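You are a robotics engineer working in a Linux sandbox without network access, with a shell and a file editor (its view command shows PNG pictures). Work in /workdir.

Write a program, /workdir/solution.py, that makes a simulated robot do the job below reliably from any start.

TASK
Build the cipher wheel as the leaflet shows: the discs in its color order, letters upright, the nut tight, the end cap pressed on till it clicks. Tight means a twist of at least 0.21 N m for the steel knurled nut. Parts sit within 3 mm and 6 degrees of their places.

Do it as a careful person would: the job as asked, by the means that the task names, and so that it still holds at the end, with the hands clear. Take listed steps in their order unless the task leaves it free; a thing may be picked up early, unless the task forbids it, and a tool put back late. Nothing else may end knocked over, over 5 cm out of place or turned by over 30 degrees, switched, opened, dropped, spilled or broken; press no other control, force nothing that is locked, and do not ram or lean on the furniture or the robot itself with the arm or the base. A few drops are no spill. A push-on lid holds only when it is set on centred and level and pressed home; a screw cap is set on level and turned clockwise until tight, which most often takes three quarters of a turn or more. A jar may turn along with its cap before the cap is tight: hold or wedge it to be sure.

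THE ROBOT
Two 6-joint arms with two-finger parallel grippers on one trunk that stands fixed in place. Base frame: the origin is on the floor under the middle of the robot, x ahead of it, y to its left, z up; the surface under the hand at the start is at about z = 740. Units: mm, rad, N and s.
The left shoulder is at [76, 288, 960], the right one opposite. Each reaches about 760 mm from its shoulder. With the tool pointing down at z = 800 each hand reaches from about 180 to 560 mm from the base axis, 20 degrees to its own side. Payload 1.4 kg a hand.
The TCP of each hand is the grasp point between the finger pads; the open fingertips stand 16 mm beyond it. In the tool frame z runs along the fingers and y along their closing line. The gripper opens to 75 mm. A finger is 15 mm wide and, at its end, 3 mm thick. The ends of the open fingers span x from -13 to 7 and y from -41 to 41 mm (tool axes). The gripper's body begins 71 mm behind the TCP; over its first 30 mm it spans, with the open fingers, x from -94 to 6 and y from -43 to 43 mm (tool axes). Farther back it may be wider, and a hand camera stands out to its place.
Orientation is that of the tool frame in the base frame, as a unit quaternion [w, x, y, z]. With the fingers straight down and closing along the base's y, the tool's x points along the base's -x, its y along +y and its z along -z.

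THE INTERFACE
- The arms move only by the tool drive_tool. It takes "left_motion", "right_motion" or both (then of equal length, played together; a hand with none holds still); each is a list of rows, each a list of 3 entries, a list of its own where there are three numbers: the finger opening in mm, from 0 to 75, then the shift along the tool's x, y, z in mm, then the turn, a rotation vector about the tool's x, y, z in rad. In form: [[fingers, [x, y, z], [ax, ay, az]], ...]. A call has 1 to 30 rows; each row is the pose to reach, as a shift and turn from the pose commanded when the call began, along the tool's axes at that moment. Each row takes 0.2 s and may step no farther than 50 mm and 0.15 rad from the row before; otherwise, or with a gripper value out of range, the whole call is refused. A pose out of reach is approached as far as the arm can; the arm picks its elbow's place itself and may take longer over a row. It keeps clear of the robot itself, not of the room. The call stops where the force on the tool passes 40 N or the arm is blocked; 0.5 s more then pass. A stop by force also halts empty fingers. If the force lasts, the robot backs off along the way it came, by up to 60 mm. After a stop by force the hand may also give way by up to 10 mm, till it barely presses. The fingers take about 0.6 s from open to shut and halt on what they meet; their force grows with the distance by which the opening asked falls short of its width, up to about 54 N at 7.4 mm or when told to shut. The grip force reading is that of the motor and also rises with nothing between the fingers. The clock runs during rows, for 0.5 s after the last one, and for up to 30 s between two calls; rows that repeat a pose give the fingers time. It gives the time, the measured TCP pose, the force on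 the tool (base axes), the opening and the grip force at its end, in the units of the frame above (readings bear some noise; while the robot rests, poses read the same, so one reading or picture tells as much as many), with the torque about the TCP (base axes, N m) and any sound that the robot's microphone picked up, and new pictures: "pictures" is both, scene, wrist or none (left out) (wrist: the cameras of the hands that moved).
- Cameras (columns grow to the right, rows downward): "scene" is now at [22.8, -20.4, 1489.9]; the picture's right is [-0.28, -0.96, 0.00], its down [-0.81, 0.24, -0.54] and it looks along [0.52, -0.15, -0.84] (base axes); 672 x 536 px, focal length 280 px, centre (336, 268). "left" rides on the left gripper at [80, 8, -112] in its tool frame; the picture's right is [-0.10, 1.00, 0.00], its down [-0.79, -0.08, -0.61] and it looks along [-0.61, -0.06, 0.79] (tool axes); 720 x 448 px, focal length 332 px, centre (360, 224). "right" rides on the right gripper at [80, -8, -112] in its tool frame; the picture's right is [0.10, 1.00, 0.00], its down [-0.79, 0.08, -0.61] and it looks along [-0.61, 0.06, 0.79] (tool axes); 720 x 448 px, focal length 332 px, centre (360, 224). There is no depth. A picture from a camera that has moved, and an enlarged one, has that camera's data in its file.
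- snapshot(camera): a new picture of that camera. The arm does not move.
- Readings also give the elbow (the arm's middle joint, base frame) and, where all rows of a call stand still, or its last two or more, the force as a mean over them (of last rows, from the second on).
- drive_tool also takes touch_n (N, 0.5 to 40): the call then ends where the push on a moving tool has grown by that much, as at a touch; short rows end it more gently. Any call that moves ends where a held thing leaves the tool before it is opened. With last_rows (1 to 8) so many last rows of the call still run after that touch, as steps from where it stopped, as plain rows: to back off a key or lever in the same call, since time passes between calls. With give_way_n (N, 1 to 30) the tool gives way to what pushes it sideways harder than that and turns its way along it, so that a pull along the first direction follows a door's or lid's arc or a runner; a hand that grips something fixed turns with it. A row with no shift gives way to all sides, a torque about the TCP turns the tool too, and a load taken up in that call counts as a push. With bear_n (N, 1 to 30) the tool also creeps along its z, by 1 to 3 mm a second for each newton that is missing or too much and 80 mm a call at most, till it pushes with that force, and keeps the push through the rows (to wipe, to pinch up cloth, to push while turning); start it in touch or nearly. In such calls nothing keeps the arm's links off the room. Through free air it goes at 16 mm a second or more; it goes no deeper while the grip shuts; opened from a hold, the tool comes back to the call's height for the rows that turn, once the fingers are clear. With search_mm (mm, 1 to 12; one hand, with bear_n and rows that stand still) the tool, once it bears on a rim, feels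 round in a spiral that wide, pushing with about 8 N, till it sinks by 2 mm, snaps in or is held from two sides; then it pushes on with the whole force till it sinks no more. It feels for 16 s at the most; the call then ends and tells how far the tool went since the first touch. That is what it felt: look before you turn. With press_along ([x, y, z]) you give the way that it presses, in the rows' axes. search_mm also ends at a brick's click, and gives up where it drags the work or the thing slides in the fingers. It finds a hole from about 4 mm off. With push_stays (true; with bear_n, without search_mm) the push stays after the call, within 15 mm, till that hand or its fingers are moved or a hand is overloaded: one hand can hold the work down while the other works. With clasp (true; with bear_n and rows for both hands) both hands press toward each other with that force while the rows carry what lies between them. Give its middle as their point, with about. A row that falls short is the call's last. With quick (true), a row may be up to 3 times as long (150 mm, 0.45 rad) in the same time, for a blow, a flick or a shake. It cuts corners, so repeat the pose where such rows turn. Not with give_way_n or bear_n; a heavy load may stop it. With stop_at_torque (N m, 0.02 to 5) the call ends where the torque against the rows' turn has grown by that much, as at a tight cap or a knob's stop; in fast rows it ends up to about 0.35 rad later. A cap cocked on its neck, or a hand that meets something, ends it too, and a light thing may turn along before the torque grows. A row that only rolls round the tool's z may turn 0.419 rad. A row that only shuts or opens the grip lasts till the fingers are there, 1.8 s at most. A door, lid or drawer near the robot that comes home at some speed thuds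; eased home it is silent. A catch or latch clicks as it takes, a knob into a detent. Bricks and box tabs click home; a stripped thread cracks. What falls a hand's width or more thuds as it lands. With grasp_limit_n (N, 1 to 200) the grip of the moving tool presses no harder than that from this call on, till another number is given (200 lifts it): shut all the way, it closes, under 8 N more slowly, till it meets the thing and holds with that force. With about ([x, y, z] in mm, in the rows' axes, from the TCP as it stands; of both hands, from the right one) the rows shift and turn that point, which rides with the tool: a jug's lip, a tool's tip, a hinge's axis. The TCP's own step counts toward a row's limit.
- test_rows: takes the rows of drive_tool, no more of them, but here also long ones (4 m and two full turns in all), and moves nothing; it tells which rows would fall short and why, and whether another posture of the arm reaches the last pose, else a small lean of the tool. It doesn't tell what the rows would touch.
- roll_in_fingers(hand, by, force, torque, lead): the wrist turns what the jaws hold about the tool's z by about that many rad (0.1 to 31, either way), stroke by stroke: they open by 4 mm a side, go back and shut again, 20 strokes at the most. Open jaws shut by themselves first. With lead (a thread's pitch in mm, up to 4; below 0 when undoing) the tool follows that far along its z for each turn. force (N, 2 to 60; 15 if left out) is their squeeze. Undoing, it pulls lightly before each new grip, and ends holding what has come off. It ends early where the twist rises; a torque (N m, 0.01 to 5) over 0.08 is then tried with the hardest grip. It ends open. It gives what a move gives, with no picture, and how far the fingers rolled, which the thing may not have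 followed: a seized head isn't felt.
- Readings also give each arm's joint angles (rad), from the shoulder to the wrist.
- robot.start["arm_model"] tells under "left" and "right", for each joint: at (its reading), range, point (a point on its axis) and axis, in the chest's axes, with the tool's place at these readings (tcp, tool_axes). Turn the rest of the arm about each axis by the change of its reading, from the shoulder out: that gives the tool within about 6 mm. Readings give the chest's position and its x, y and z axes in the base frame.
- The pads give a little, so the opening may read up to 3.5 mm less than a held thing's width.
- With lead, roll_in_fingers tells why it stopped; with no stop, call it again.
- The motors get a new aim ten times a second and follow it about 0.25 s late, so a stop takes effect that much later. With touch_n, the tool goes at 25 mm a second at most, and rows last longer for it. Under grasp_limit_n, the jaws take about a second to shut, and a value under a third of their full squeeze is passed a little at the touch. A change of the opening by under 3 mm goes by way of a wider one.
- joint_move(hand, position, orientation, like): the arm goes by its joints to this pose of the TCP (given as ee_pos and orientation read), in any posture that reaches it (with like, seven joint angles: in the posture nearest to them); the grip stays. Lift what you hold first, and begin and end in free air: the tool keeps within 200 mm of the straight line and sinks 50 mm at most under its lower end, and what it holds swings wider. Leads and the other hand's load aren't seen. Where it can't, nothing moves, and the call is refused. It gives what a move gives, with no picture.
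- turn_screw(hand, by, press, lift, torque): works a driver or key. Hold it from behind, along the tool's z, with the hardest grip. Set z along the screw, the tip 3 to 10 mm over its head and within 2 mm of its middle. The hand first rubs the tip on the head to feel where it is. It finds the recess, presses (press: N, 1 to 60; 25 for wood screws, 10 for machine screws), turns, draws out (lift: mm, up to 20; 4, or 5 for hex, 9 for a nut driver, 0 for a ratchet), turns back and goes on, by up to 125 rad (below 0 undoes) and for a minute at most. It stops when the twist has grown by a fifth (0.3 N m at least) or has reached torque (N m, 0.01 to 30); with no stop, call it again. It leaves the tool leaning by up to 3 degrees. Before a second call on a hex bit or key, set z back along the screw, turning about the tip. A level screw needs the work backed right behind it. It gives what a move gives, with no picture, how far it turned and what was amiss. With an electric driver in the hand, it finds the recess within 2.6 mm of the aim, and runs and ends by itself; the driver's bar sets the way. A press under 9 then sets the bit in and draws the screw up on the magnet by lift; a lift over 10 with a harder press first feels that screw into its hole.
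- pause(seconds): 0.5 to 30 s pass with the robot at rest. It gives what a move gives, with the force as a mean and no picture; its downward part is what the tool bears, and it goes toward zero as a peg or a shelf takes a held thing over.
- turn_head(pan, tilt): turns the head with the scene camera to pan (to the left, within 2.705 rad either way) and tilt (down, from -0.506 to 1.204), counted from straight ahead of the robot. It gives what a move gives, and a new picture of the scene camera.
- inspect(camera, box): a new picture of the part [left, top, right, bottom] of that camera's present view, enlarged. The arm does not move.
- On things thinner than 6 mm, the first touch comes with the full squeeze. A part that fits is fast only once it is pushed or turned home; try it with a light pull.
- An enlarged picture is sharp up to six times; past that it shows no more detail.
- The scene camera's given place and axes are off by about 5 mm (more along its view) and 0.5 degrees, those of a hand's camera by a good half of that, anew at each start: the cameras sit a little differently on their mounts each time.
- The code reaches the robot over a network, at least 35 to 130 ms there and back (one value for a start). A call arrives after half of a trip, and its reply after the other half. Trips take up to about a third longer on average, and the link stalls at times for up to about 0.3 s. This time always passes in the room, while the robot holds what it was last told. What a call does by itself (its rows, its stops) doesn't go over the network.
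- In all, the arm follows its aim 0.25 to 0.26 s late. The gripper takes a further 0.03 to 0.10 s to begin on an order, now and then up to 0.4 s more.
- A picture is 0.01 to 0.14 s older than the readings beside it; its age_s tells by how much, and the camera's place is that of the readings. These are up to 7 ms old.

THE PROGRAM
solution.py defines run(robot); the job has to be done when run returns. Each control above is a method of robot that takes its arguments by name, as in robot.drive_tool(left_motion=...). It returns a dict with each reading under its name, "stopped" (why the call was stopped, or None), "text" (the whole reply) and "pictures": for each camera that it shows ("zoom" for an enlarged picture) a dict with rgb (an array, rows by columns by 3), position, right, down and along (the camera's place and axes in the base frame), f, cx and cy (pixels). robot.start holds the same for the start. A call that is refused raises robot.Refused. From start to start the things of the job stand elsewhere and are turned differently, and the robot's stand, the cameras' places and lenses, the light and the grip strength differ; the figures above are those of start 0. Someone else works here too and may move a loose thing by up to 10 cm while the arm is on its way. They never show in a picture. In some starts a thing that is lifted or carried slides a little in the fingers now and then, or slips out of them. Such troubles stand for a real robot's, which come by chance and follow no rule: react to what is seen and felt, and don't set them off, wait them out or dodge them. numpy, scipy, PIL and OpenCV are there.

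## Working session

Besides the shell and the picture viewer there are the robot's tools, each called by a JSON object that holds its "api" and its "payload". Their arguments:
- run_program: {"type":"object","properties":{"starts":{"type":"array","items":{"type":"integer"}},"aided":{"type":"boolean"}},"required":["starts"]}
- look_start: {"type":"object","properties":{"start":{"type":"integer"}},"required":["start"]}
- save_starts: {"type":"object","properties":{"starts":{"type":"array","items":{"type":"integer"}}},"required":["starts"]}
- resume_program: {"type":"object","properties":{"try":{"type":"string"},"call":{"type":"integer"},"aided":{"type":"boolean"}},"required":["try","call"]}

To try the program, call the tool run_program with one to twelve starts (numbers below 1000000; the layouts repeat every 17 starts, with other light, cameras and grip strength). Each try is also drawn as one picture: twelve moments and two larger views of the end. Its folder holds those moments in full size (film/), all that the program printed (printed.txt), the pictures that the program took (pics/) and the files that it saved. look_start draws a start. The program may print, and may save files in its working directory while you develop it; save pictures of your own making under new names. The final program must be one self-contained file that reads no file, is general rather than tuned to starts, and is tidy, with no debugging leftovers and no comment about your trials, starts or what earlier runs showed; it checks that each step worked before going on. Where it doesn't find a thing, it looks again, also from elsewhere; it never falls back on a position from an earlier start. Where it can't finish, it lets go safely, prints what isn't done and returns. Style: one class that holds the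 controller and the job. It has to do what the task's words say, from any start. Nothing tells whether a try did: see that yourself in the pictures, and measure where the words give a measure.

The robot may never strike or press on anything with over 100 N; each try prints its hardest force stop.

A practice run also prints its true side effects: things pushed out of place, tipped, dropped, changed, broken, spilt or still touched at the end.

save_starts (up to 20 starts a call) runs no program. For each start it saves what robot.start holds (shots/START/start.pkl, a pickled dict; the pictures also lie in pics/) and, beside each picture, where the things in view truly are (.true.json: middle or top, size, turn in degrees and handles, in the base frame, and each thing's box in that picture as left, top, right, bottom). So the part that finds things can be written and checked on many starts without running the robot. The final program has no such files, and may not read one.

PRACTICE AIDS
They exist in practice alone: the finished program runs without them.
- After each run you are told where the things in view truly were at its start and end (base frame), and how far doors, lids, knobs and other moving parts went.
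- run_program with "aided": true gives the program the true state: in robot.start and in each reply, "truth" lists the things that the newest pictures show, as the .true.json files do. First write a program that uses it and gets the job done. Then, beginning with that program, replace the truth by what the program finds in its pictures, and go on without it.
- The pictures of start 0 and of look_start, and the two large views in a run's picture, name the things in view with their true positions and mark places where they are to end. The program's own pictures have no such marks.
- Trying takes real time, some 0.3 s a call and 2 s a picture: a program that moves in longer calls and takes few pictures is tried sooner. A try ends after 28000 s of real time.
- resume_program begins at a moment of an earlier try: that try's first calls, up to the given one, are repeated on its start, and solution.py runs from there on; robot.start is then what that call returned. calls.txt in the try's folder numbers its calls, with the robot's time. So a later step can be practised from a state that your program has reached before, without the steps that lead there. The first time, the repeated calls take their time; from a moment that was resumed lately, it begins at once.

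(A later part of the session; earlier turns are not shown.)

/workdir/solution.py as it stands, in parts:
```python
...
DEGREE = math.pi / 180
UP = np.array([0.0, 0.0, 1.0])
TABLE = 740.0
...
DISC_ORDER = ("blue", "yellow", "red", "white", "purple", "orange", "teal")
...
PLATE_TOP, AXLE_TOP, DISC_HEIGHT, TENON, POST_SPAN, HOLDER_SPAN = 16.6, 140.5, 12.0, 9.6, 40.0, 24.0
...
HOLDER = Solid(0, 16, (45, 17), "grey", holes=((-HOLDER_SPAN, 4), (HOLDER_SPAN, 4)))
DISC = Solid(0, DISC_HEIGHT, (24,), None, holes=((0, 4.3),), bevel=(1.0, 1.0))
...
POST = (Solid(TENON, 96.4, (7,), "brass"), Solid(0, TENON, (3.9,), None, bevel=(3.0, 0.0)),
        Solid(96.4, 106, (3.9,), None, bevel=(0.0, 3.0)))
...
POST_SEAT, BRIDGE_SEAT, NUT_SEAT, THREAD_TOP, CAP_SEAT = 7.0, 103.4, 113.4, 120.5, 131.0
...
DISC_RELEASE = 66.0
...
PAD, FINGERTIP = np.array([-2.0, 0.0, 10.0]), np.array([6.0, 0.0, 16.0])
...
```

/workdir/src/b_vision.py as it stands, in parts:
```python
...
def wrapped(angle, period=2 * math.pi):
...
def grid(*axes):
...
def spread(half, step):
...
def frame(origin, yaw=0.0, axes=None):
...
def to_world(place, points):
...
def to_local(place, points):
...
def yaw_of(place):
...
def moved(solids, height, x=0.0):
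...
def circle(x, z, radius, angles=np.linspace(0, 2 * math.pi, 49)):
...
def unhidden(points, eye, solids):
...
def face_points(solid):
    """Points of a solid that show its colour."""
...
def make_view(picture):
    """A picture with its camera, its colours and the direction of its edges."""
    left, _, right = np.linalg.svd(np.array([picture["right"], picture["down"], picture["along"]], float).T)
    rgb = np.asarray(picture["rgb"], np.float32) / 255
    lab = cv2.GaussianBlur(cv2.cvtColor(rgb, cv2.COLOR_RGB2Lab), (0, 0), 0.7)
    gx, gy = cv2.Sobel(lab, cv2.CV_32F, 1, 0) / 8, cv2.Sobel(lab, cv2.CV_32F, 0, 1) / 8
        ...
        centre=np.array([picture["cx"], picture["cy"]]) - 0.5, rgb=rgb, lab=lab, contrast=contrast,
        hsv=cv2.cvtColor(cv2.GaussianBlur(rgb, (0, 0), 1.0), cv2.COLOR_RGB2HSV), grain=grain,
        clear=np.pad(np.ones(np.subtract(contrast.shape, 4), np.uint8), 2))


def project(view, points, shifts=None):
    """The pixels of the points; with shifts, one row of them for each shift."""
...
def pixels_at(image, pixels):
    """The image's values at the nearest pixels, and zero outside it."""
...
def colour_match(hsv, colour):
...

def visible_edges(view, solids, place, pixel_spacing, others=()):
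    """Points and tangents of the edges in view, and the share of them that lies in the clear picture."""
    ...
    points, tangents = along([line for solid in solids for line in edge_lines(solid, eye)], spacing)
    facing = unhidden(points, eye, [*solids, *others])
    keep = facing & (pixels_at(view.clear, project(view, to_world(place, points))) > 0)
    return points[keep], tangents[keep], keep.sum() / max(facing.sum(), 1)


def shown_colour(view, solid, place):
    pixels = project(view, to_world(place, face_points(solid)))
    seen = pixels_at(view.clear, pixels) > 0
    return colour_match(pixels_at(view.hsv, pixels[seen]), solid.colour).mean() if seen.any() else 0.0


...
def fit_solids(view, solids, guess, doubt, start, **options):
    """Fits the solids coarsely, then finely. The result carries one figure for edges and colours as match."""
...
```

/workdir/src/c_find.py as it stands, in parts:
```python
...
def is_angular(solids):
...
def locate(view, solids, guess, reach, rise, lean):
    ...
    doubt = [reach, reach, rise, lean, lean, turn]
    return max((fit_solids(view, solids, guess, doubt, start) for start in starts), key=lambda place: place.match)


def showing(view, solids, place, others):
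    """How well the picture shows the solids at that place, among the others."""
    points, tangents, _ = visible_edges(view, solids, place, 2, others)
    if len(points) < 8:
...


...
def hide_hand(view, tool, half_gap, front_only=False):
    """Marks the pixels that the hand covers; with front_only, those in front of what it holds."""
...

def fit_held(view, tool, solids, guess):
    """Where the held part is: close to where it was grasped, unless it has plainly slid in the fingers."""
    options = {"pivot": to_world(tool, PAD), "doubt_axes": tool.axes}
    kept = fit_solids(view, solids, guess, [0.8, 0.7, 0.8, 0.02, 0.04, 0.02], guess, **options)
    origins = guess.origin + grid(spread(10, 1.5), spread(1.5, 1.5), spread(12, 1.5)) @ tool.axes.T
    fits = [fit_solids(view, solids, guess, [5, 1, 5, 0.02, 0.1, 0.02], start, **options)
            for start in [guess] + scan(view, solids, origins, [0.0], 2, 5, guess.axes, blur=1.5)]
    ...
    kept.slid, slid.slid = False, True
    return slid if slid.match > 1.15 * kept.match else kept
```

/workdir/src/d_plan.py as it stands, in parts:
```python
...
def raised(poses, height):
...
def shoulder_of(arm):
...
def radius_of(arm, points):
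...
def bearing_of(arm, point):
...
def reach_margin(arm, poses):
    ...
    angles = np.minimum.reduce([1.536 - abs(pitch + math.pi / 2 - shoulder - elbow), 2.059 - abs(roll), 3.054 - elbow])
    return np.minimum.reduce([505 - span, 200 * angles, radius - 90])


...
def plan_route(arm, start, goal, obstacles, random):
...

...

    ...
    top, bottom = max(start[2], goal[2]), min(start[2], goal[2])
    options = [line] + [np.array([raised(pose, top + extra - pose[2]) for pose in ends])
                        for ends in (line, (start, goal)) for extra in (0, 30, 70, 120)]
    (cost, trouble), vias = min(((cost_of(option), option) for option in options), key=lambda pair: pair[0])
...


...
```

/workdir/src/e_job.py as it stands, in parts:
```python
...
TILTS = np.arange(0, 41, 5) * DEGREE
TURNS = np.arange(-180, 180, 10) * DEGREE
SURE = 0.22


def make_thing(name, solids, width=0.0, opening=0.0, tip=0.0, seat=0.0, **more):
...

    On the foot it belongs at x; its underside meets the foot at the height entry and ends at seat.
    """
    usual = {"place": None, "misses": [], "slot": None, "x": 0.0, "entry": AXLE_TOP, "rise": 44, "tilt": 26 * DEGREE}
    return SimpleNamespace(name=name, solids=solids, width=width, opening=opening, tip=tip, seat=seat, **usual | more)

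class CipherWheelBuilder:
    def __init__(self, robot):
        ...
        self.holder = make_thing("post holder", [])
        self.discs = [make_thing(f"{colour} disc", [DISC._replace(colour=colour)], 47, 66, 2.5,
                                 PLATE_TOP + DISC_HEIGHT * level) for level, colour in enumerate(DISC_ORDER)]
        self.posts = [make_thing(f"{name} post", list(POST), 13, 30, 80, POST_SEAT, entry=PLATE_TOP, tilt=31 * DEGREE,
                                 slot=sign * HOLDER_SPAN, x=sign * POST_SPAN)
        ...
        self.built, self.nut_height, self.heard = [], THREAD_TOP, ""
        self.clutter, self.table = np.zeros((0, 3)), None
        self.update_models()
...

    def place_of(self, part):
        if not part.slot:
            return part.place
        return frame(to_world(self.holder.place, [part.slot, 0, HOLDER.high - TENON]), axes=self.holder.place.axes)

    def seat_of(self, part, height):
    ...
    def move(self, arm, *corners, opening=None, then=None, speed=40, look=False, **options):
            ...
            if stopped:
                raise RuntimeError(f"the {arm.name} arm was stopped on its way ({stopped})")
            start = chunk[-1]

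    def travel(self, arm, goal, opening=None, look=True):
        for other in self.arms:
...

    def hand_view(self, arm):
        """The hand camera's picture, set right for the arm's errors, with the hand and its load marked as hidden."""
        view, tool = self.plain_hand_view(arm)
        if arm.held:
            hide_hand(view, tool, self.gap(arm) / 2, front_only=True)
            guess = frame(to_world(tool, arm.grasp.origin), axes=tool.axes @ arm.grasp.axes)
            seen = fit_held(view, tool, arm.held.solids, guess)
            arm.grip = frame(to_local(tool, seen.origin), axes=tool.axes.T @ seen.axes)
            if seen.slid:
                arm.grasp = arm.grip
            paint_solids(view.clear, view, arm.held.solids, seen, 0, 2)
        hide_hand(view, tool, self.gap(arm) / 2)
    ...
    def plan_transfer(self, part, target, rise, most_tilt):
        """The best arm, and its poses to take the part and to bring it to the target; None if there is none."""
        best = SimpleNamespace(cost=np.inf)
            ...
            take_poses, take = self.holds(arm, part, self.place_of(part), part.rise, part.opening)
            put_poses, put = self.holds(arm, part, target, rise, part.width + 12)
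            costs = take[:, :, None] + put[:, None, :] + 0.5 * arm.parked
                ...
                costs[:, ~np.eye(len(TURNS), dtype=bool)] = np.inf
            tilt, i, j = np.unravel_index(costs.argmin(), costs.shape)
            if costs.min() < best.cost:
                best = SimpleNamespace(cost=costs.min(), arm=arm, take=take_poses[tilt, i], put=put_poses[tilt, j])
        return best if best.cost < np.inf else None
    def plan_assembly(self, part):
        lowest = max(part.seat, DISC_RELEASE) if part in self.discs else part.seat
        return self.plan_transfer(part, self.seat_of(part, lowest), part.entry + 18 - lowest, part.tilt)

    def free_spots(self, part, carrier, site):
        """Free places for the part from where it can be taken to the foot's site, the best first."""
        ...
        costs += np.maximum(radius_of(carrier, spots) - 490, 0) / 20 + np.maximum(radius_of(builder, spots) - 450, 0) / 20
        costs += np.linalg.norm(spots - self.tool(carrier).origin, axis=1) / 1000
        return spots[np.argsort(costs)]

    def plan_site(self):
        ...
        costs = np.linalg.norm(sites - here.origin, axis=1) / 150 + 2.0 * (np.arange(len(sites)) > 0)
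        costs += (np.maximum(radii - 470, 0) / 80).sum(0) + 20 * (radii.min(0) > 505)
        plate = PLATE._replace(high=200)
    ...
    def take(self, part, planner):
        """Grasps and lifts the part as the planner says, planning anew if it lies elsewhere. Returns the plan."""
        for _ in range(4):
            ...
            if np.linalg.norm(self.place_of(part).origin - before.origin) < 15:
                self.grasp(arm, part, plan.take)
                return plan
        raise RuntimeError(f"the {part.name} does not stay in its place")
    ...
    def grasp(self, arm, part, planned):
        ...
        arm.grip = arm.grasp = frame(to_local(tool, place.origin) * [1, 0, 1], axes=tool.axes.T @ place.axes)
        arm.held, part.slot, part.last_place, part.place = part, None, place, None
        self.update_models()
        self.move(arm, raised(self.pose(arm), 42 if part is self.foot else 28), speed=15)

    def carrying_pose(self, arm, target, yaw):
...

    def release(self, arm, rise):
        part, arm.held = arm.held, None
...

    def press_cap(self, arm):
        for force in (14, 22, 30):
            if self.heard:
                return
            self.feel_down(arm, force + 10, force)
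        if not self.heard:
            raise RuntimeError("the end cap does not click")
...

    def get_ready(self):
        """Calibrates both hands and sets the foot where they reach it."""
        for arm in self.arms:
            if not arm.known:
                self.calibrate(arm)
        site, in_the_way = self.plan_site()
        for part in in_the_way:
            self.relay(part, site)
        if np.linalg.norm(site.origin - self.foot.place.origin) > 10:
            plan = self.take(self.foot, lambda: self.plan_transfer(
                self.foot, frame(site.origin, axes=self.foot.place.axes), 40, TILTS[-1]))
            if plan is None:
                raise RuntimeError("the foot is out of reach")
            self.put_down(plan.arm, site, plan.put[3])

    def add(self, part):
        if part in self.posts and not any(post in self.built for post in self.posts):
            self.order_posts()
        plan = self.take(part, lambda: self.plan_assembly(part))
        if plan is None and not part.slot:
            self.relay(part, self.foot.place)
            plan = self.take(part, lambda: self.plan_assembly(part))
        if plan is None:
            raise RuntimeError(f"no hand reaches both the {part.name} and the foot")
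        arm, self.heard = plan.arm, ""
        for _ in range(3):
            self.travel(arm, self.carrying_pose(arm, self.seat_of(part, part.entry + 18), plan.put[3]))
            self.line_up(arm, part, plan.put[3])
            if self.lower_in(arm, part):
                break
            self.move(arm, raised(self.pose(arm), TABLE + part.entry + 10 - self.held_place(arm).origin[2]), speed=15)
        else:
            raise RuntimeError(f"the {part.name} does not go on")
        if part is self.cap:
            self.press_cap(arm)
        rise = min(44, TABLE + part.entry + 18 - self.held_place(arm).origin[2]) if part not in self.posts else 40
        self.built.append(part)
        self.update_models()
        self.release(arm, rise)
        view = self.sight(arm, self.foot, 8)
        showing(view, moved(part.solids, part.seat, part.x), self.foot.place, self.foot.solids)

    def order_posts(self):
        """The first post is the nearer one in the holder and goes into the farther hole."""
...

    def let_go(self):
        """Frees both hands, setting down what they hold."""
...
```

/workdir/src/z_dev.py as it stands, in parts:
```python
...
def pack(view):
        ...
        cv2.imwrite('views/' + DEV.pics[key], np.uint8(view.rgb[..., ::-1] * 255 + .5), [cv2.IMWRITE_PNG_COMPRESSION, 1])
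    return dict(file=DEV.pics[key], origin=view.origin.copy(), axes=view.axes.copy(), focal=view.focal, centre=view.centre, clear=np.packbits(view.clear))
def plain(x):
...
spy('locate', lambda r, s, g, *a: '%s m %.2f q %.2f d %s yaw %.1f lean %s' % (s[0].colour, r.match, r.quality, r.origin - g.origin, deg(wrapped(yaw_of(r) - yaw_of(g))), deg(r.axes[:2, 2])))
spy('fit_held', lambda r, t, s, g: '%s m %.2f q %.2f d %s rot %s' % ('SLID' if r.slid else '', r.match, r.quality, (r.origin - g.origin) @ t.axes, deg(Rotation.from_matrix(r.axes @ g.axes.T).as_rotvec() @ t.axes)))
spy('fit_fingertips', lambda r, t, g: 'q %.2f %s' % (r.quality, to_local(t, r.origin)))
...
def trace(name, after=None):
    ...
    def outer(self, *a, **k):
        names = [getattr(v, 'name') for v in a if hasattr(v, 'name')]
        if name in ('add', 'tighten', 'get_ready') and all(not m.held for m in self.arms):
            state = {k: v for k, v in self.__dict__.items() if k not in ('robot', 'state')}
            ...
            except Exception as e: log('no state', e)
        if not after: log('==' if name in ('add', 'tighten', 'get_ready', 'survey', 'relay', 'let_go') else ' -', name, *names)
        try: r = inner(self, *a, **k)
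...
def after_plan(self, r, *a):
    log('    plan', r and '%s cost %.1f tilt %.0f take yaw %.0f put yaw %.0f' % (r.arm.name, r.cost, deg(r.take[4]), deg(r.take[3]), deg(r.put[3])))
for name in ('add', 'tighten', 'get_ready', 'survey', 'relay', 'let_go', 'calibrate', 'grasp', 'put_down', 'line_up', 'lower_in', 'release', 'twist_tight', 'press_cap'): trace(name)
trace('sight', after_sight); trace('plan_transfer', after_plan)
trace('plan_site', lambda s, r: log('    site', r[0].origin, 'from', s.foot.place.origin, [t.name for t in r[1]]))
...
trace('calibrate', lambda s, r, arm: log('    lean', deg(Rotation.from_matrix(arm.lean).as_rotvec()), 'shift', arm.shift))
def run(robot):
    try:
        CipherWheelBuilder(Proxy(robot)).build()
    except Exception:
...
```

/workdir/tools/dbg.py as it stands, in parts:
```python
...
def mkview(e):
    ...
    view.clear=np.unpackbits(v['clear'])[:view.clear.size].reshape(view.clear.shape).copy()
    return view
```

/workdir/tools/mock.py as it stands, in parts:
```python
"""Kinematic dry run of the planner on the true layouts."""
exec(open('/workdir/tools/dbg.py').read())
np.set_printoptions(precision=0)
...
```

```bash
cd /workdir && cp -r src src_v1 && python3 - <<'EOF'
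import re
def sub(f, a, b, n=1):
    s=open(f).read(); assert s.count(a)>=1, (f,a); open(f,'w').write(s.replace(a,b) if n==0 else s.replace(a,b,n))
B,C,D,E='src/b_vision.py','src/c_find.py','src/d_plan.py','src/e_job.py'
sub(B,'''    """A picture with its camera, its colours and the direction of its edges."""''',
'''    """A picture with its camera, its colours and the direction of its edges.

    clear marks the pixels that can be used; screens lists (solids, place) of things that may hide others.
    """''')
sub(B,"grain=grain,\n        clear=np.pad(np.ones(np.subtract(contrast.shape, 4), np.uint8), 2))","grain=grain,\n        clear=np.pad(np.ones(np.subtract(contrast.shape, 4), np.uint8), 2), screens=[])")
sub(B,'''def visible_edges(view, solids, place, pixel_spacing, others=()):''','''def in_sight(view, points):
    seen = pixels_at(view.clear, project(view, points)) > 0
    for solids, place in view.screens:
        seen &= unhidden(to_local(place, points), to_local(place, view.origin), solids)
    return seen


def visible_edges(view, solids, place, pixel_spacing):''')
sub(B,'''    facing = unhidden(points, eye, [*solids, *others])
    keep = facing & (pixels_at(view.clear, project(view, to_world(place, points))) > 0)''','''    facing = unhidden(points, eye, solids)
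    keep = facing & in_sight(view, to_world(place, points))''')
sub(B,'''    pixels = project(view, to_world(place, face_points(solid)))
    seen = pixels_at(view.clear, pixels) > 0
    return colour_match(pixels_at(view.hsv, pixels[seen]), solid.colour).mean() if seen.any() else 0.0''',
'''    points = to_world(place, face_points(solid))
    seen = in_sight(view, points)
    return colour_match(pixels_at(view.hsv, project(view, points[seen])), solid.colour).mean() if seen.any() else 0.0''')
sub(C,'''    return max((fit_solids(view, solids, guess, doubt, start) for start in starts), key=lambda place: place.match)''',
'''    fits = [fit_solids(view, solids, guess, doubt, start) for start in starts]
    return max(fits, key=lambda place: place.match / (1 + 3 * abs(wrapped(yaw_of(place) - yaw_of(guess)))))''')
sub(C,'''def showing(view, solids, place, others):
    """How well the picture shows the solids at that place, among the others."""
    points, tangents, _ = visible_edges(view, solids, place, 2, others)''','''def showing(view, solids, place):
    """How well the picture shows the edges of the solids at that place."""
    points, tangents, _ = visible_edges(view, solids, place, 2)''')
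sub(C,'''def fit_held(view, tool, solids, guess):
    """Where the held part is: close to where it was grasped, unless it has plainly slid in the fingers."""
    options = {"pivot": to_world(tool, PAD), "doubt_axes": tool.axes}
    kept = fit_solids(view, solids, guess, [0.8, 0.7, 0.8, 0.02, 0.04, 0.02], guess, **options)''','''def fit_held(view, tool, solids, guess, doubt):
    """Where the held part is: within doubt of the guess, unless it has plainly slid in the fingers."""
    options = {"pivot": to_world(tool, PAD), "doubt_axes": tool.axes}
    kept = fit_solids(view, solids, guess, doubt * np.array([1, 0.6, 0.7, 0.008, 0.015, 0.015]), guess, **options)''')
sub(C,"[5, 1, 5, 0.02, 0.1, 0.02]","[5, 0.6, 5, 0.01, 0.1, 0.015]")
sub(C,"grid(spread(10, 1.5), spread(1.5, 1.5), spread(12, 1.5))","grid(spread(10, 1.5), [0], spread(12, 1.5))")
sub(C,"slid.match > 1.15 * kept.match","slid.match > 1.1 * kept.match + 0.08")
sub(D,"    return np.minimum.reduce([505 - span, 200 * angles, radius - 90])",
"""    camera = ((poses[:, :3] - shoulder_of(arm) + 112 * x - 122 * z) * outward).sum(1)
    return np.minimum.reduce([505 - span, 200 * angles, radius_of(arm, poses[:, :3]) - 150, camera - 40])""")
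sub(D,'''    options = [line] + [np.array([raised(pose, top + extra - pose[2]) for pose in ends])
                        for ends in (line, (start, goal)) for extra in (0, 30, 70, 120)]''','''    arc = line.copy()
    for pose, share in zip(arc, (0.3, 0.7)):
        radius, bearing = ((1 - share) * of(arm, start[:3]) + share * of(arm, goal[:3]) for of in (radius_of, bearing_of))
        pose[:2] = shoulder_of(arm)[:2] + radius * np.array([math.cos(bearing), math.sin(bearing)])
    options = [line, arc] + [np.array([raised(pose, top + extra - pose[2]) for pose in ends])
                             for ends in (line, arc, (start, goal)) for extra in (0, 30, 70, 120)]''')
# ---- job
sub(E,'''                raise RuntimeError(f"the {arm.name} arm was stopped on its way ({stopped})")
            start = chunk[-1]''','''                raise RuntimeError(f"the {arm.name} arm was stopped on its way ({stopped})")
            start = chunk[-1]
            if np.linalg.norm(self.tool(arm).origin - start[:3]) > 25:
                raise RuntimeError(f"the {arm.name} arm does not get where it is sent")''')
sub(E,'''    def hand_view(self, arm):
        """The hand camera's picture, set right for the arm's errors, with the hand and its load marked as hidden."""
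        view, tool = self.plain_hand_view(arm)
        if arm.held:
            hide_hand(view, tool, self.gap(arm) / 2, front_only=True)
            guess = frame(to_world(tool, arm.grasp.origin), axes=tool.axes @ arm.grasp.axes)
            seen = fit_held(view, tool, arm.held.solids, guess)
            arm.grip = frame(to_local(tool, seen.origin), axes=tool.axes.T @ seen.axes)
            if seen.slid:
                arm.grasp = arm.grip
''','''    def hand_view(self, arm, doubt=0.7):
        """The hand camera's picture, set right for the arm's errors, with the hand and its load marked as hidden.

        It also measures how the load sits in the fingers.
        """
        view, tool = self.plain_hand_view(arm)
        if arm.held:
            hide_hand(view, tool, self.gap(arm) / 2, front_only=True)
            view.screens = [(thing.solids, thing.place) for thing in (self.foot, self.holder) if thing.place]
            guess = frame(to_world(tool, arm.grasp.origin), axes=tool.axes @ arm.grasp.axes)
            seen = fit_held(view, tool, arm.held.solids, guess, doubt)
            arm.grip, view.screens = frame(to_local(tool, seen.origin), axes=tool.axes.T @ seen.axes), []
            if seen.slid:
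                arm.grasp = arm.grip
''')
sub(E,'''        self.move(arm, raised(self.pose(arm), 42 if part is self.foot else 28), speed=15)
''','''        self.move(arm, raised(self.pose(arm), 42 if part is self.foot else 28), speed=15, look=True)
        if part is not self.foot:
            self.hand_view(arm, 1.6)
            arm.grasp = arm.grip
''')
s=open(E).read()
i,j=s.index('    def release(self, arm, rise):'),s.index('    def press_cap(self, arm):')
s=s[:i]+'''    def putting_yaw(self, arm, target, rise):
        """The best yaw of the tool for lowering the held part by rise to the target; None if it is out of reach."""
        now = self.pose(arm)[3]
        yaws = [now] if arm.held is self.foot else bearing_of(arm, target.origin) + TURNS
        poses = np.array([self.carrying_pose(arm, target, yaw) for yaw in yaws])
        costs = holding_costs(arm, poses, rise, arm.held.width + 12, self.obstacles()) + 0.1 * abs(poses[:, 3] - now)
        return poses[costs.argmin(), 3] if costs.min() < np.inf else None

    def release(self, arm, rise):
        part, arm.held = arm.held, None
        self.set_fingers(arm, part.width + (7 if part in self.posts else 16))
        self.move(arm, raised(self.pose(arm), rise), speed=25, look=True)

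    def put_down(self, arm, targets):
        """Sets the held part down at the first of the targets that the arm reaches."""
        part = arm.held
        for target in targets:
            yaw = self.putting_yaw(arm, target, 30)
            if yaw is not None:
                break
        else:
            raise RuntimeError(f"there is no place to set the {part.name} down")
        self.travel(arm, self.carrying_pose(arm, frame(target.origin + 30 * UP, axes=target.axes), yaw), look=False)
        for force in (10, 14) if part is self.foot else (4, 8):
            self.feel_down(arm, self.held_place(arm).origin[2] - target.origin[2] + 14, force)
            if self.held_place(arm).origin[2] < target.origin[2] + 8:
                break
        else:
            raise RuntimeError(f"something is under the {part.name}")
        if part in self.posts:
            part.slot = part.last_slot
            self.update_models()
        else:
            self.set_place(part, self.held_place(arm), part.last_place)
        self.release(arm, part.rise)
        self.sight(arm, self.holder if part.slot else part, 12)

    def put_aside(self, arm, site):
        """Sets the held part down where it is handy for the foot's site; a post goes back into its holder."""
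        part = arm.held
        if part in self.posts:
            self.put_down(arm, [self.slot_place(part.last_slot)])
        else:
            self.put_down(arm, [part.last_place] if part is self.foot else self.free_places(part, arm, site))

    def relay(self, part, site):
        """Moves a part to a free place that is handy for the foot's site."""
        def planner():
            carrier = min(self.arms, key=lambda arm: radius_of(arm, part.place.origin))
            plans = (self.plan_transfer(part, target, part.rise, TILTS[-1])
                     for target in self.free_places(part, carrier, site))
            return next(filter(None, plans), None)

        arm = self.take(part, planner)
        if arm is None:
            raise RuntimeError(f"the {part.name} is out of reach")
        self.put_aside(arm, site)

    def line_up(self, arm, part, yaw, offset):
        """Brings the held part, by eye, just above where it goes in, or beside that by the offset."""
        for look in range(6):
            self.sight(arm, self.foot, 6 if look else 14)
            target, here = self.seat_of(part, part.entry + 6), self.pose(arm)
            target.origin += offset
            step = self.carrying_pose(arm, target, yaw) - here
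            if abs(step[3:] * [is_angular(part.solids), 1, 1]).max() < (1.5 + 0.5 * look) * DEGREE:
                step = np.r_[target.origin - self.held_place(arm).origin, 0, 0, 0]
                if -4 < step[2] < 2.5:
                    step[2] = 0
                    if np.linalg.norm(step) < 0.8 + 0.15 * look:
                        return
            self.move(arm, here + step, speed=20, look=True)

    def lower_in(self, arm, part):
        """Lowers the held part by feel, and tells whether it has gone in."""
        for force in (5, 9):
            height = self.held_place(arm).origin[2] - TABLE
            self.feel_down(arm, height - part.lowest + 6 * (part.lowest == part.seat), force)
            if self.held_place(arm).origin[2] < TABLE + part.lowest + 4:
                return True
        return False

'''+s[j:]
i,j=s.index('    def get_ready(self):'),s.index('    def order_posts(self):')
s=s[:i]+'''    def get_ready(self):
        """Calibrates both hands and sets the foot where they reach it."""
        for arm in self.arms:
            if arm.held:
                self.put_aside(arm, self.foot.place or self.foot.last_place)
            if not arm.known:
                self.calibrate(arm)
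        site, in_the_way = self.plan_site()
        for part in in_the_way:
            self.relay(part, site)
        if np.linalg.norm(site.origin - self.foot.place.origin) > 10:
            arm = self.take(self.foot, lambda: self.plan_transfer(
                self.foot, frame(site.origin, axes=self.foot.place.axes), 40, TILTS[-1]))
            if arm is None:
                raise RuntimeError("the foot is out of reach")
            self.put_down(arm, [frame(site.origin, axes=self.foot.last_place.axes)])

    def fetch(self, part):
        """Returns the arm that holds the part, ready to take it to the foot."""
        for arm in self.arms:
            if arm.held is part and self.putting_yaw(arm, self.seat_of(part, part.lowest), part.fall) is not None:
                return arm
            if arm.held:
                self.put_aside(arm, self.foot.place)
        if part in self.posts and not any(post in self.built for post in self.posts):
            self.order_posts()
        arm = self.take(part, lambda: self.plan_assembly(part))
        if arm is None and not part.slot:
            self.relay(part, self.foot.place)
            arm = self.take(part, lambda: self.plan_assembly(part))
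        if arm is None:
            raise RuntimeError(f"no hand reaches both the {part.name} and the foot")
        return arm

    def add(self, part):
        arm, self.heard = self.fetch(part), ""
        yaw = self.putting_yaw(arm, self.seat_of(part, part.lowest), part.fall)
        if yaw is None:
            raise RuntimeError(f"the {arm.name} hand does not reach the foot with the {part.name}")
        self.travel(arm, self.carrying_pose(arm, self.seat_of(part, part.lowest + part.fall), yaw))
        for offset in OFFSETS:
            self.line_up(arm, part, yaw, offset)
            if self.lower_in(arm, part):
                break
            self.move(arm, raised(self.pose(arm), TABLE + part.entry + 8 - self.held_place(arm).origin[2]),
                      speed=15, look=True)
        else:
            raise RuntimeError(f"the {part.name} does not go on")
        if part is self.cap:
            self.press_cap(arm)
        self.built.append(part)
        self.update_models()
        self.release(arm, 40 if part in self.posts else min(44, part.fall))
        view = self.sight(arm, self.foot, 8)
        view.screens = [(self.foot.solids, self.foot.place)]
        showing(view, moved(part.solids, part.seat, part.x), self.foot.place)

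'''+s[j:]
i,j=s.index('    def let_go(self):'),s.index('def run(robot):')
s=s[:i]+'''    def back_off(self):
        """Opens the empty hands a little and lifts the hands clear of what they were working on."""
        for arm in self.arms:
            if not arm.parked:
                if not arm.held:
                    self.set_fingers(arm, min(75, max(arm.opening, self.gap(arm) + 8)))
                self.move(arm, raised(self.pose(arm), 25), speed=15)

    def withdraw(self):
        for arm in self.arms:
            if arm.held:
                self.put_aside(arm, self.foot.place or self.foot.last_place)
            self.park(arm)

    def attempt(self, title, action, tries):
        """Tries the action, with a fresh look at the table after each setback, and tells whether it is done."""
        for _ in range(tries):
            try:
                if not self.surveyed:
                    if self.table is not None:
                        self.back_off()
                    self.survey()
                    self.surveyed = True
                action()
                return True
            except (RuntimeError, self.robot.Refused) as trouble:
                print(f"Trying to {title}: {trouble}.")
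                self.surveyed = False
        return False

    def build(self):
        steps = [("set the foot within reach", self.get_ready)]
        steps += [(f"put on the {part.name}", partial(self.add, part))
                  for part in (*self.discs, *self.posts, self.bridge, self.nut)]
        steps += [("tighten the nut", self.tighten), ("press on the end cap", partial(self.add, self.cap))]
        while steps and self.attempt(*steps[0], TRIES):
            steps.pop(0)
        self.attempt("take the hands away", self.withdraw, 2)
        print("Not done: " + "; ".join(title for title, _ in steps) + "." if steps else "The cipher wheel is built.")


'''+s[j:]
open(E,'w').write(s)
sub(E,'''SURE = 0.22
''','''# Where a part is tried, in turn, around the place at which it seems to go in.
OFFSETS = np.vstack([np.zeros((2, 3)), circle(0, 0, 3, np.array([0, 3, 1, 4, 2, 5]) * math.pi / 3)])
SURE, TRIES = 0.22, 2
''')
sub(E,'''    On the foot it belongs at x; its underside meets the foot at the height entry and ends at seat.
    """
    usual = {"place": None, "misses": [], "slot": None, "x": 0.0, "entry": AXLE_TOP, "rise": 44, "tilt": 26 * DEGREE}
    return SimpleNamespace(name=name, solids=solids, width=width, opening=opening, tip=tip, seat=seat, **usual | more)''',
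'''    On the foot it belongs at x. Its underside meets the foot at the height entry, is let go at lowest,
    after it has been lowered by fall, and ends at seat.
    """
    usual = {"place": None, "misses": [], "slot": None, "x": 0.0, "entry": AXLE_TOP, "lowest": seat, "rise": 44,
             "tilt": 26 * DEGREE}
    thing = SimpleNamespace(name=name, solids=solids, width=width, opening=opening, tip=tip, seat=seat, **usual | more)
    thing.fall = thing.entry + 18 - thing.lowest
    return thing''')
sub(E,'''        self.discs = [make_thing(f"{colour} disc", [DISC._replace(colour=colour)], 47, 66, 2.5,
                                 PLATE_TOP + DISC_HEIGHT * level) for level, colour in enumerate(DISC_ORDER)]''',
'''        self.discs = [make_thing(f"{colour} disc", [DISC._replace(colour=colour)], 47, 66, 2.5, seat,
                                 lowest=max(seat, DISC_RELEASE))
                      for colour, seat in zip(DISC_ORDER, PLATE_TOP + DISC_HEIGHT * np.arange(len(DISC_ORDER)))]''')
sub(E,"list(POST), 13, 30, 80, POST_SEAT","list(POST), 13, 30, 83, POST_SEAT")
sub(E,"        self.clutter, self.table = np.zeros((0, 3)), None","        self.clutter, self.table, self.surveyed = np.zeros((0, 3)), None, False")
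sub(E,'''    def place_of(self, part):
        if not part.slot:
            return part.place
        return frame(to_world(self.holder.place, [part.slot, 0, HOLDER.high - TENON]), axes=self.holder.place.axes)
''','''    def slot_place(self, slot):
        return frame(to_world(self.holder.place, [slot, 0, HOLDER.high - TENON]), axes=self.holder.place.axes)

    def place_of(self, part):
        return self.slot_place(part.slot) if part.slot else part.place
''')
sub(E,'''        lowest = max(part.seat, DISC_RELEASE) if part in self.discs else part.seat
        return self.plan_transfer(part, self.seat_of(part, lowest), part.entry + 18 - lowest, part.tilt)''',
'''        return self.plan_transfer(part, self.seat_of(part, part.lowest), part.fall, part.tilt)''')
sub(E,"    def free_spots(self, part, carrier, site):","    def free_places(self, part, carrier, site):")
sub(E,"        costs += np.linalg.norm(spots - self.tool(carrier).origin, axis=1) / 1000\n        return spots[np.argsort(costs)]",
"        costs += np.linalg.norm(spots - (part.place or part.last_place).origin, axis=1) / 1000\n        return [frame(spot, bearing_of(carrier, spot)) for spot in spots[np.argsort(costs)[:60:10]]]")
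sub(E,'''"""The best arm, and its poses to take the part and to bring it to the target; None if there is none."""''','''"""The best arm to bring the part to the target, and its pose for taking it; None if there is none."""''')
sub(E,"put_poses, put = self.holds(","_, put = self.holds(")
sub(E,"tilt, i, j = np.unravel_index(costs.argmin(), costs.shape)","tilt, yaw, _ = np.unravel_index(costs.argmin(), costs.shape)")
sub(E,"take=take_poses[tilt, i], put=put_poses[tilt, j])","take=take_poses[tilt, yaw])")
sub(E,"planning anew if it lies elsewhere. Returns the plan.","planning anew if it lies elsewhere. Returns the arm.")
sub(E,"                self.grasp(arm, part, plan.take)\n                return plan","                self.grasp(arm, part, plan.take)\n                return arm")
sub(E,"        arm.held, part.slot, part.last_place, part.place = part, None, place, None","        arm.held, part.last_slot, part.last_place, part.slot, part.place = part, part.slot, place, None, None")
sub(E,"+ 20 * (radii.min(0) > 505)","+ np.maximum(radii.min(0) - 460, 0) / 25 + 20 * (radii.min(0) > 505)")
sub(E,'''            if self.heard:
                return
            self.feel_down(arm, force + 10, force)
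        if not self.heard:''','''            if "snap" not in self.heard:
                self.feel_down(arm, force + 10, force)
        if "snap" not in self.heard:''')
Z='src/z_dev.py'
s=open(Z).read()
i,j=s.index("        if name in ('add', 'tighten', 'get_ready') and all("),s.index("        if not after: log(")
s=s[:i]+s[j:]
s=s.replace("'let_go'","'back_off'").replace("lambda r, t, s, g: '%s m","lambda r, t, s, g, d: '%s m").replace(" put yaw %.0f'","'").replace(", deg(r.put[3]))",")")
s=s.replace("clear=np.packbits(view.clear))","clear=np.packbits(view.clear), screens=[[plain(list(a)), b] for a, b in view.screens])")
s=s.replace("trace('sight', after_sight);","trace('putting_yaw', lambda s, r, *a: log('    put yaw', r and round(deg(r)))); trace('sight', after_sight);")
s=s.replace("        CipherWheelBuilder(Proxy(robot)).build()","""        b = CipherWheelBuilder(Proxy(robot))
        if BUILT:
            b.built = [*b.discs, *b.posts, b.bridge, b.nut][:BUILT]
            for p in b.posts:
                if p in b.built: p.slot = None
            b.update_models()
            inner = b.add; b.add = lambda part: None if part in b.built else inner(part)
            b.plan_site = lambda: (b.foot.place, [])
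        b.build()""")
open(Z,'w').write(s)
sub('tools/dbg.py',"    return view\n","    view.screens=[(unplain(a),b) for a,b in v.get('screens',[])]\n    return view\n")
EOF
cat > mk.sh <<'EOF'
#!/bin/bash
# mk.sh dev [built] | final
cd /workdir
if [ "$1" = final ]; then cat src/[a-y]_*.py > solution.py; else cat src/[a-z]_*.py > solution.py; echo "BUILT = ${2:-0}" >> solution.py; fi
python3 -m py_compile solution.py && wc -l solution.py
EOF
./mk.sh dev; cat tools/mock.py
```

```text
1422 solution.py
"""Kinematic dry run of the planner on the true layouts."""
exec(open('/workdir/tools/dbg.py').read())
np.set_printoptions(precision=0)
def layout(i):
    out=[];on=False
    for l in open('/workdir/view/layouts.txt'):
        if l.startswith('=='): on=int(l.split()[1])==i;continue
        if on:
            name=l[:l.index('[')].strip();p=l.replace('[','|').replace(']','|').split('|')
            out.append((name,np.array(eval(p[1])),np.array(eval(p[3])),float(p[4].split()[0])))
    return out
class Rob:
    Refused=KeyError
    def __init__(s,i):
        s.start=pickle.load(open(f'/workdir/shots/{i}/start.pkl','rb'));s.s={k:v for k,v in s.start.items() if k!='pictures'};s.s['pictures']={};s.t=0;s.worst=(99,99);s.width=0;s.calls=0;s.pics=0
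    def drive_tool(s,pictures,about=(0,0,0),**kw):
        h='left' if 'left_motion' in kw else 'right';rows=kw[h+'_motion'];assert len(rows)<=30
        p=np.array(s.s[h+'_ee_pos']);R=qm(s.s[h+'_orientation']);arm=[a for a in s.b.arms if a.name==h][0]
        last=(p,R);P=[]
        for g,d,w in rows:
            R2=R@turned(w);p2=p+R@(np.array(d)+about)-R2@about
            roll=abs(np.array(w)[:2]).max()<1e-9
            assert np.linalg.norm(p2-last[0])<=50 and Rotation.from_matrix(last[1].T@R2).magnitude()<=(.419 if roll else .15),(p2-last[0],w)
            last=(p2,R2);P.append(pose_of(arm,frame(p2+arm.shift,axes=arm.lean@R2)))
        P=np.array(P);m=reach_margin(arm,P).min()
        c=clearance(P,s.b.obstacles(),arm.held.width if arm.held else max(g,arm.opening),arm.held.solids if arm.held else (),arm.grip).min() if s.routing else 99
        if m<0 or c<8: s.notes.append('%s m%.0f c%.0f'%(s.step,m,c))
        q=Rotation.from_matrix(R2).as_quat();s.t+=len(rows)*.2+.5;s.calls+=1;s.pics+=pictures!='none'
        s.s=dict(s.s);s.s.update({h+'_ee_pos':list(p2),h+'_orientation':[q[3],*q[:3]],h+'_finger_gap':max(g,s.width if g==0 else 0),'stopped':None,'heard':'snap','left_moment':[0,0,.4],'right_moment':[0,0,.4]})
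        if 'stop_at_torque' in kw and s.b.nut_height<114.2: s.s['stopped']='torque'
        return s.s
class B(CipherWheelBuilder):
    def survey(s):
        for a in s.arms: s.park(a)
        s.table=np.array([[-1,0,min(t[1][0] for t in s.L)-35.]]);C=[]
        posts=[t for t in s.L if t[0]=='brass post']
        d=posts[0][1]-posts[1][1];s.holder.place=frame([*((posts[0][1]+posts[1][1])/2)[:2],TABLE],math.atan2(d[1],d[0]))
        for name,c,size,yaw in s.L:
            th=[t for t in s.loose_things() if t is not s.holder and {'nut':'knurled'}.get(t.name,t.name.replace(' disc',' cipher')) in name]
            pl=frame([c[0],c[1],TABLE],yaw*DEGREE)
            if th: th[0].place=pl
            elif 'post' not in name and 'leaflet' not in name: C.append(to_world(pl,surface_points([Solid(0,size[2],(size[0]/2,size[1]/2),None)])))
        blue=s.discs[0].place.origin
        C.append(np.array([[blue[0]+95+sg*96*(1-z/265),y,TABLE+z] for y in np.arange(-500,-80,12)+min(blue[1],-150) for z in range(0,265,12) for sg in(-1,1)],float))
        s.clutter=np.vstack(C)
    def sight(s,*a,**k): return None
    def calibrate(s,arm):
        s.travel(arm,s.viewpoint(arm,s.foot.place.origin),75);arm.known=True
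    def go_round(s,*a):
        s.robot.routing=True;super().go_round(*a);s.robot.routing=False
    def grasp(s,arm,part,pl): s.robot.width=part.width;super().grasp(arm,part,pl)
    def feel_down(s,arm,depth,force,look=False):
        if arm.held:
            o=s.held_place(arm).origin;floor=arm.held.seat if s.foot.place and np.linalg.norm((o-s.foot.place.origin)[:2])<45 else 0
            room=o[2]-TABLE-floor
        else: room=to_world(s.tool(arm),FINGERTIP)[2]-TABLE
        super().feel_down(arm,min(depth,room),force,look);return room<depth
    def add(s,part): s.robot.step=part.name;super().add(part)
    def take(s,part,pl):
        r=super().take(part,pl)
        if r: s.out.append('%s:%s%d/%.0f%s'%(part.name[:3],r.arm.name[0].upper(),round(r.take[4]/DEGREE),r.cost,'>' if hasattr(r,'target') else ''))
        return r
    def plan_site(s):
        r=super().plan_site();s.out.append('site %s->%s'%(s.foot.place.origin[:2],r[0].origin[:2]));return r
    def plan_strokes(s):
        s.robot.step='turn';r=super().plan_strokes();s.out.append('turn %s%d %d'%(r.arm.name[0],round(r.tilt/DEGREE),np.degrees(r.first-r.last)));return r
def showing(*a): return 1
for i in map(int,sys.argv[1:]):
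    r=Rob(i);b=B(r);r.b=b;b.L=layout(i);b.out=[];r.notes=[];r.step='ready';r.routing=False;t=time.time()
    b.build()
    print(i,'sim %.0f calls %d pics %d cpu %.0f'%(r.t,r.calls,r.pics,time.time()-t),' '.join(b.out),r.notes,flush=True)
```

```bash
cd /workdir && python3 - <<'EOF'
s=open('tools/mock.py').read()
i,j=s.index("    def take(s,part,pl):"),s.index("    def plan_site(s):")
s=s[:i]+'''    def take(s,part,pl):
        last=[]
        def p2(): last.append(pl());return last[-1]
        a=super().take(part,p2);r=last[-1]
        if r: s.out.append('%s:%s%d/%.0f'%(part.name[:3],r.arm.name[0].upper(),round(r.take[4]/DEGREE),r.cost))
        return a
    def hand_view(s,*a): return None
'''+s[j:]
s=s.replace("    def sight(s,*a,**k): return None","    def sight(s,*a,**k): return SimpleNamespace()")
open('tools/mock.py','w').write(s)
EOF
(timeout 500 python3 tools/mock.py 0 1 5 > view/m1.txt 2>&1 &) ; timeout 500 python3 tools/mock.py 14 7 3; sleep 5; cat view/m1.txt; grep -n "== add" runs/014_start34/log.txt runs/014_start31/log.txt | tail -12
```

```text
The cipher wheel is built.
14 sim 381 calls 203 pics 95 cpu 35 site [615. -14.]->[430. -50.] bri:L0/1 foo:R40/9 blu:R10/1 yel:L20/3 red:L20/2 whi:R15/2 pur:L20/4 ora:R10/3 tea:L25/6 fir:R20/4 sec:R20/4 bri:L20/6 nut:L20/3 turn r0 200 end:R25/5 []
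The cipher wheel is built.
7 sim 404 calls 248 pics 110 cpu 35 site [472.   4.]->[410.  10.] bri:L0/1 foo:L15/1 blu:R10/1 yel:L10/1 red:L10/1 whi:R10/1 pur:R25/6 ora:R10/3 tea:L10/3 fir:R20/5 sec:R25/4 bri:L10/4 nut:L20/2 turn l0 75 end:L10/1 ['blue disc m17 c-4']
The cipher wheel is built.
3 sim 388 calls 248 pics 115 cpu 30 site [553.  46.]->[490. 150.] tea:L0/1 foo:L25/3 blu:L20/2 yel:L10/1 red:L15/2 whi:R15/2 whi:L10/1 pur:L10/2 ora:L20/9 tea:L10/3 fir:L15/3 sec:L10/2 bri:L10/3 nut:L15/1 turn l0 70 end:L10/1 []
The cipher wheel is built.
0 sim 367 calls 204 pics 95 cpu 41 site [ 563. -113.]->[420. -30.] red:R0/0 foo:R20/3 blu:R10/1 yel:L20/2 red:R10/1 whi:R10/1 pur:L20/4 ora:R10/3 tea:L15/4 fir:R5/2 sec:R5/2 bri:R0/3 nut:R0/11 turn r0 200 end:R10/2 ['nut m24 c1']
The cipher wheel is built.
1 sim 315 calls 175 pics 87 cpu 33 site [358. 106.]->[358. 106.] blu:L5/1 yel:L5/0 red:L5/0 whi:L0/1 pur:L5/2 ora:L5/2 tea:L5/2 fir:L20/3 sec:L0/2 bri:L0/3 nut:L0/0 turn l0 200 end:L0/1 []
The cipher wheel is built.
5 sim 313 calls 178 pics 87 cpu 32 site [388.  23.]->[388.  23.] blu:R0/1 yel:L5/1 red:L5/0 whi:L15/1 pur:L5/2 ora:L5/2 tea:L5/2 fir:R15/3 sec:R10/2 bri:R10/3 nut:L5/1 turn l0 200 end:L5/1 []
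runs/014_start34/log.txt:212: 77 187.4 == add purple disc
runs/014_start34/log.txt:241: 89 215.0 == add orange disc
runs/014_start34/log.txt:275:103 245.6 == add teal disc
runs/014_start34/log.txt:303:114 271.9 == add first post
runs/014_start31/log.txt:83: 31  78.7 == add blue disc
runs/014_start31/log.txt:124: 46 115.5 == add yellow disc
runs/014_start31/log.txt:156: 58 144.5 == add red disc
runs/014_start31/log.txt:187: 69 169.0 == add white disc
runs/014_start31/log.txt:216: 81 197.7 == add purple disc
runs/014_start31/log.txt:243: 91 219.4 == add orange disc
runs/014_start31/log.txt:270:101 241.6 == add teal disc
runs/014_start31/log.txt:300:112 264.1 == add first post
```

```bash
cd /workdir && ./mk.sh dev 7
```

```text
1422 solution.py
```

{"api": "resume_program", "payload": {"try": "014_start34", "call": 114, "aided": true}}

```text
start 34: the program ran to its end; ended at 275 s after 6 calls; force stops 0; side effects: none; picture: runs/015_start34/film.png
truly, at the start (base frame, mm): green iron foot middle [563.0, -113.0, 810.0], turned -43.0 degrees; blue cipher disc middle [342.0, -312.0, 746.0], turned 98.0 degrees; yellow cipher disc middle [562.0, 109.0, 746.0], turned 169.0 degrees; red cipher disc middle [423.0, -38.0, 746.0], turned -57.0 degrees; white cipher disc middle [427.0, -309.0, 746.0], turned -28.0 degrees; purple cipher disc middle [533.0, 25.0, 746.0], turned -126.0 degrees; orange cipher disc middle [421.0, -176.0, 746.0], turned -170.0 degrees; teal cipher disc middle [483.0, 120.0, 746.0], turned -17.0 degrees; brass post middle [508.0, -255.0, 799.0], turned 97.0 degrees; brass post middle [513.0, -303.0, 799.0], turned 97.0 degrees; maple bridge middle [341.0, -152.0, 745.0], turned -104.0 degrees; steel knurled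 nut middle [349.0, 27.0, 747.0], turned 113.0 degrees; white end cap middle [378.0, 93.0, 750.0], turned 123.0 degrees; red stamp handle middle [360.0, 370.0, 768.0], turned -90.0 degrees; letter block middle [375.0, 500.0, 756.0], turned -90.0 degrees; letter frame middle [424.0, 370.0, 765.0], turned -90.0 degrees
truly, at the end (base frame, mm): green iron foot middle [426.0, -27.0, 810.0], turned -41.0 degrees; blue cipher disc middle [427.0, -27.0, 763.0], turned 156.0 degrees; yellow cipher disc middle [426.0, -27.0, 775.0], turned 148.0 degrees; red cipher disc middle [426.0, -27.0, 787.0], turned -63.0 degrees; white cipher disc middle [427.0, -309.0, 746.0], turned -28.0 degrees; purple cipher disc middle [426.0, -27.0, 799.0], turned -139.0 degrees; orange cipher disc middle [421.0, -176.0, 746.0], turned -170.0 degrees; teal cipher disc middle [426.0, -27.0, 811.0], turned -38.0 degrees; brass post middle [508.0, -255.0, 799.0], turned 97.0 degrees; brass post middle [513.0, -303.0, 799.0], turned 97.0 degrees; maple bridge middle [341.0, -152.0, 745.0], turned -104.0 degrees; steel knurled nut middle [349.0, 27.0, 747.0], turned 113.0 degrees; white end cap middle [378.0, 93.0, 750.0], turned 123.0 degrees; red stamp handle middle [360.0, 370.0, 768.0], turned -90.0 degrees; letter block middle [375.0, 500.0, 756.0], turned -90.0 degrees; letter frame middle [424.0, 370.0, 765.0], turned -90.0 degrees
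truly, parts that move: crayon case lid turns from 0 (shut) to 115 (open) degrees: -0 at the start, -0 to -0 on the way, -0 at the end; hole punch lever turns from 0 (shut) to 27 (open) degrees: -0 at the start, -0 to -0 on the way, -0 at the end
Trying to set the foot within reach: the right arm does not get where it is sent.
Trying to set the foot within reach: the right arm does not get where it is sent.
Trying to take the hands away: the right arm does not get where it is sent.
Trying to take the hands away: the right arm does not get where it is sent.
Not done: set the foot within reach; put on the blue disc; put on the yellow disc; put on the red disc; put on the white disc; put on the purple disc; put on the orange disc; put on the teal disc; put on the first post; put on the second post; put on the bridge; put on the nut; tighten the nut; press on the end cap.
```

```bash
cd /workdir; cut -c1-420 runs/015_start34/log.txt | head -20
```

```text
  0 264.7 == survey
  1 268.9      drive l 18  [224.8 298.7 950.8] gap 74.9 F [-0.7, -0.5, 0.0] M [-0.01, 0.04, -0.01]  
  2 271.5      drive l 10  [156.6 437.1 951.6] gap 74.9 F [-0.6, -0.3, 0.1] M [0.01, 0.02, -0.05]  
  3 272.8      drive r 18  [ 101.1  -31.  1002.9] gap 75.1 F [-0.5, 0.9, -0.2] M [0.01, 0.02, 0.03]  ["right hand out of reach, approached as far as the arm can: row 1 (row 1: the arm would meet the robot's body; short by 3.0 mm and 0.052 rad)"]
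  3 272.8 !! survey the right arm does not get where it is sent
  3 272.8 == survey
  4 273.5      drive r 18  [ 101.1  -31.  1002.9] gap 75.1 F [0.5, 0.2, 1.1] M [0.03, -0.01, 0.01]  ["right hand out of reach, approached as far as the arm can: row 1 (row 1: the arm would meet the robot's body; short by 4.0 mm and 0.052 rad)"]
  4 273.5 !! survey the right arm does not get where it is sent
  4 273.5 == survey
  5 274.3      drive r 18  [ 101.2  -31.  1002.9] gap 75.1 F [-0.6, -0.4, -0.4] M [0.01, 0.02, -0.03]  ["right hand out of reach, approached as far as the arm can: row 1 (row 1: the arm would meet the robot's body; short by 3.0 mm and 0.052 rad)"]
  5 274.3 !! survey the right arm does not get where it is sent
  5 274.3 == survey
  6 275.0      drive r 18  [ 101.2  -31.  1002.9] gap 75.1 F [-0.6, -0.7, 0.4] M [0.02, 0.03, -0.01]  ["right hand out of reach, approached as far as the arm can: row 1 (row 1: the arm would meet the robot's body; short by 4.0 mm and 0.052 rad)"]
  6 275.0 !! survey the right arm does not get where it is sent
  6 275.0 END cpu 0
```

View /workdir/runs/015_start34/film.png

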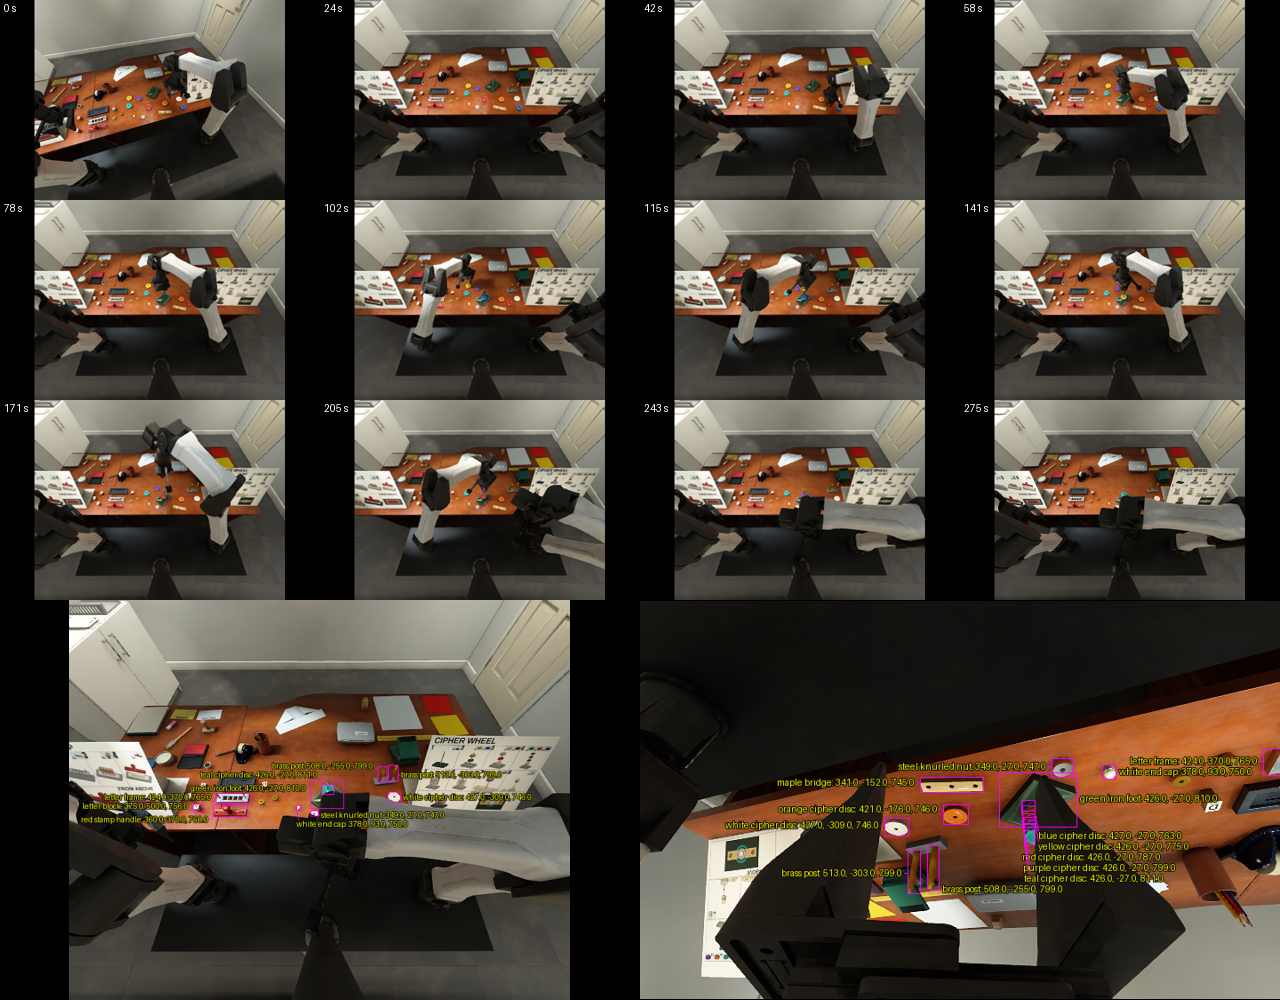

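```bash
cd /workdir && ./mk.sh dev 0
```

```text
1422 solution.py
```

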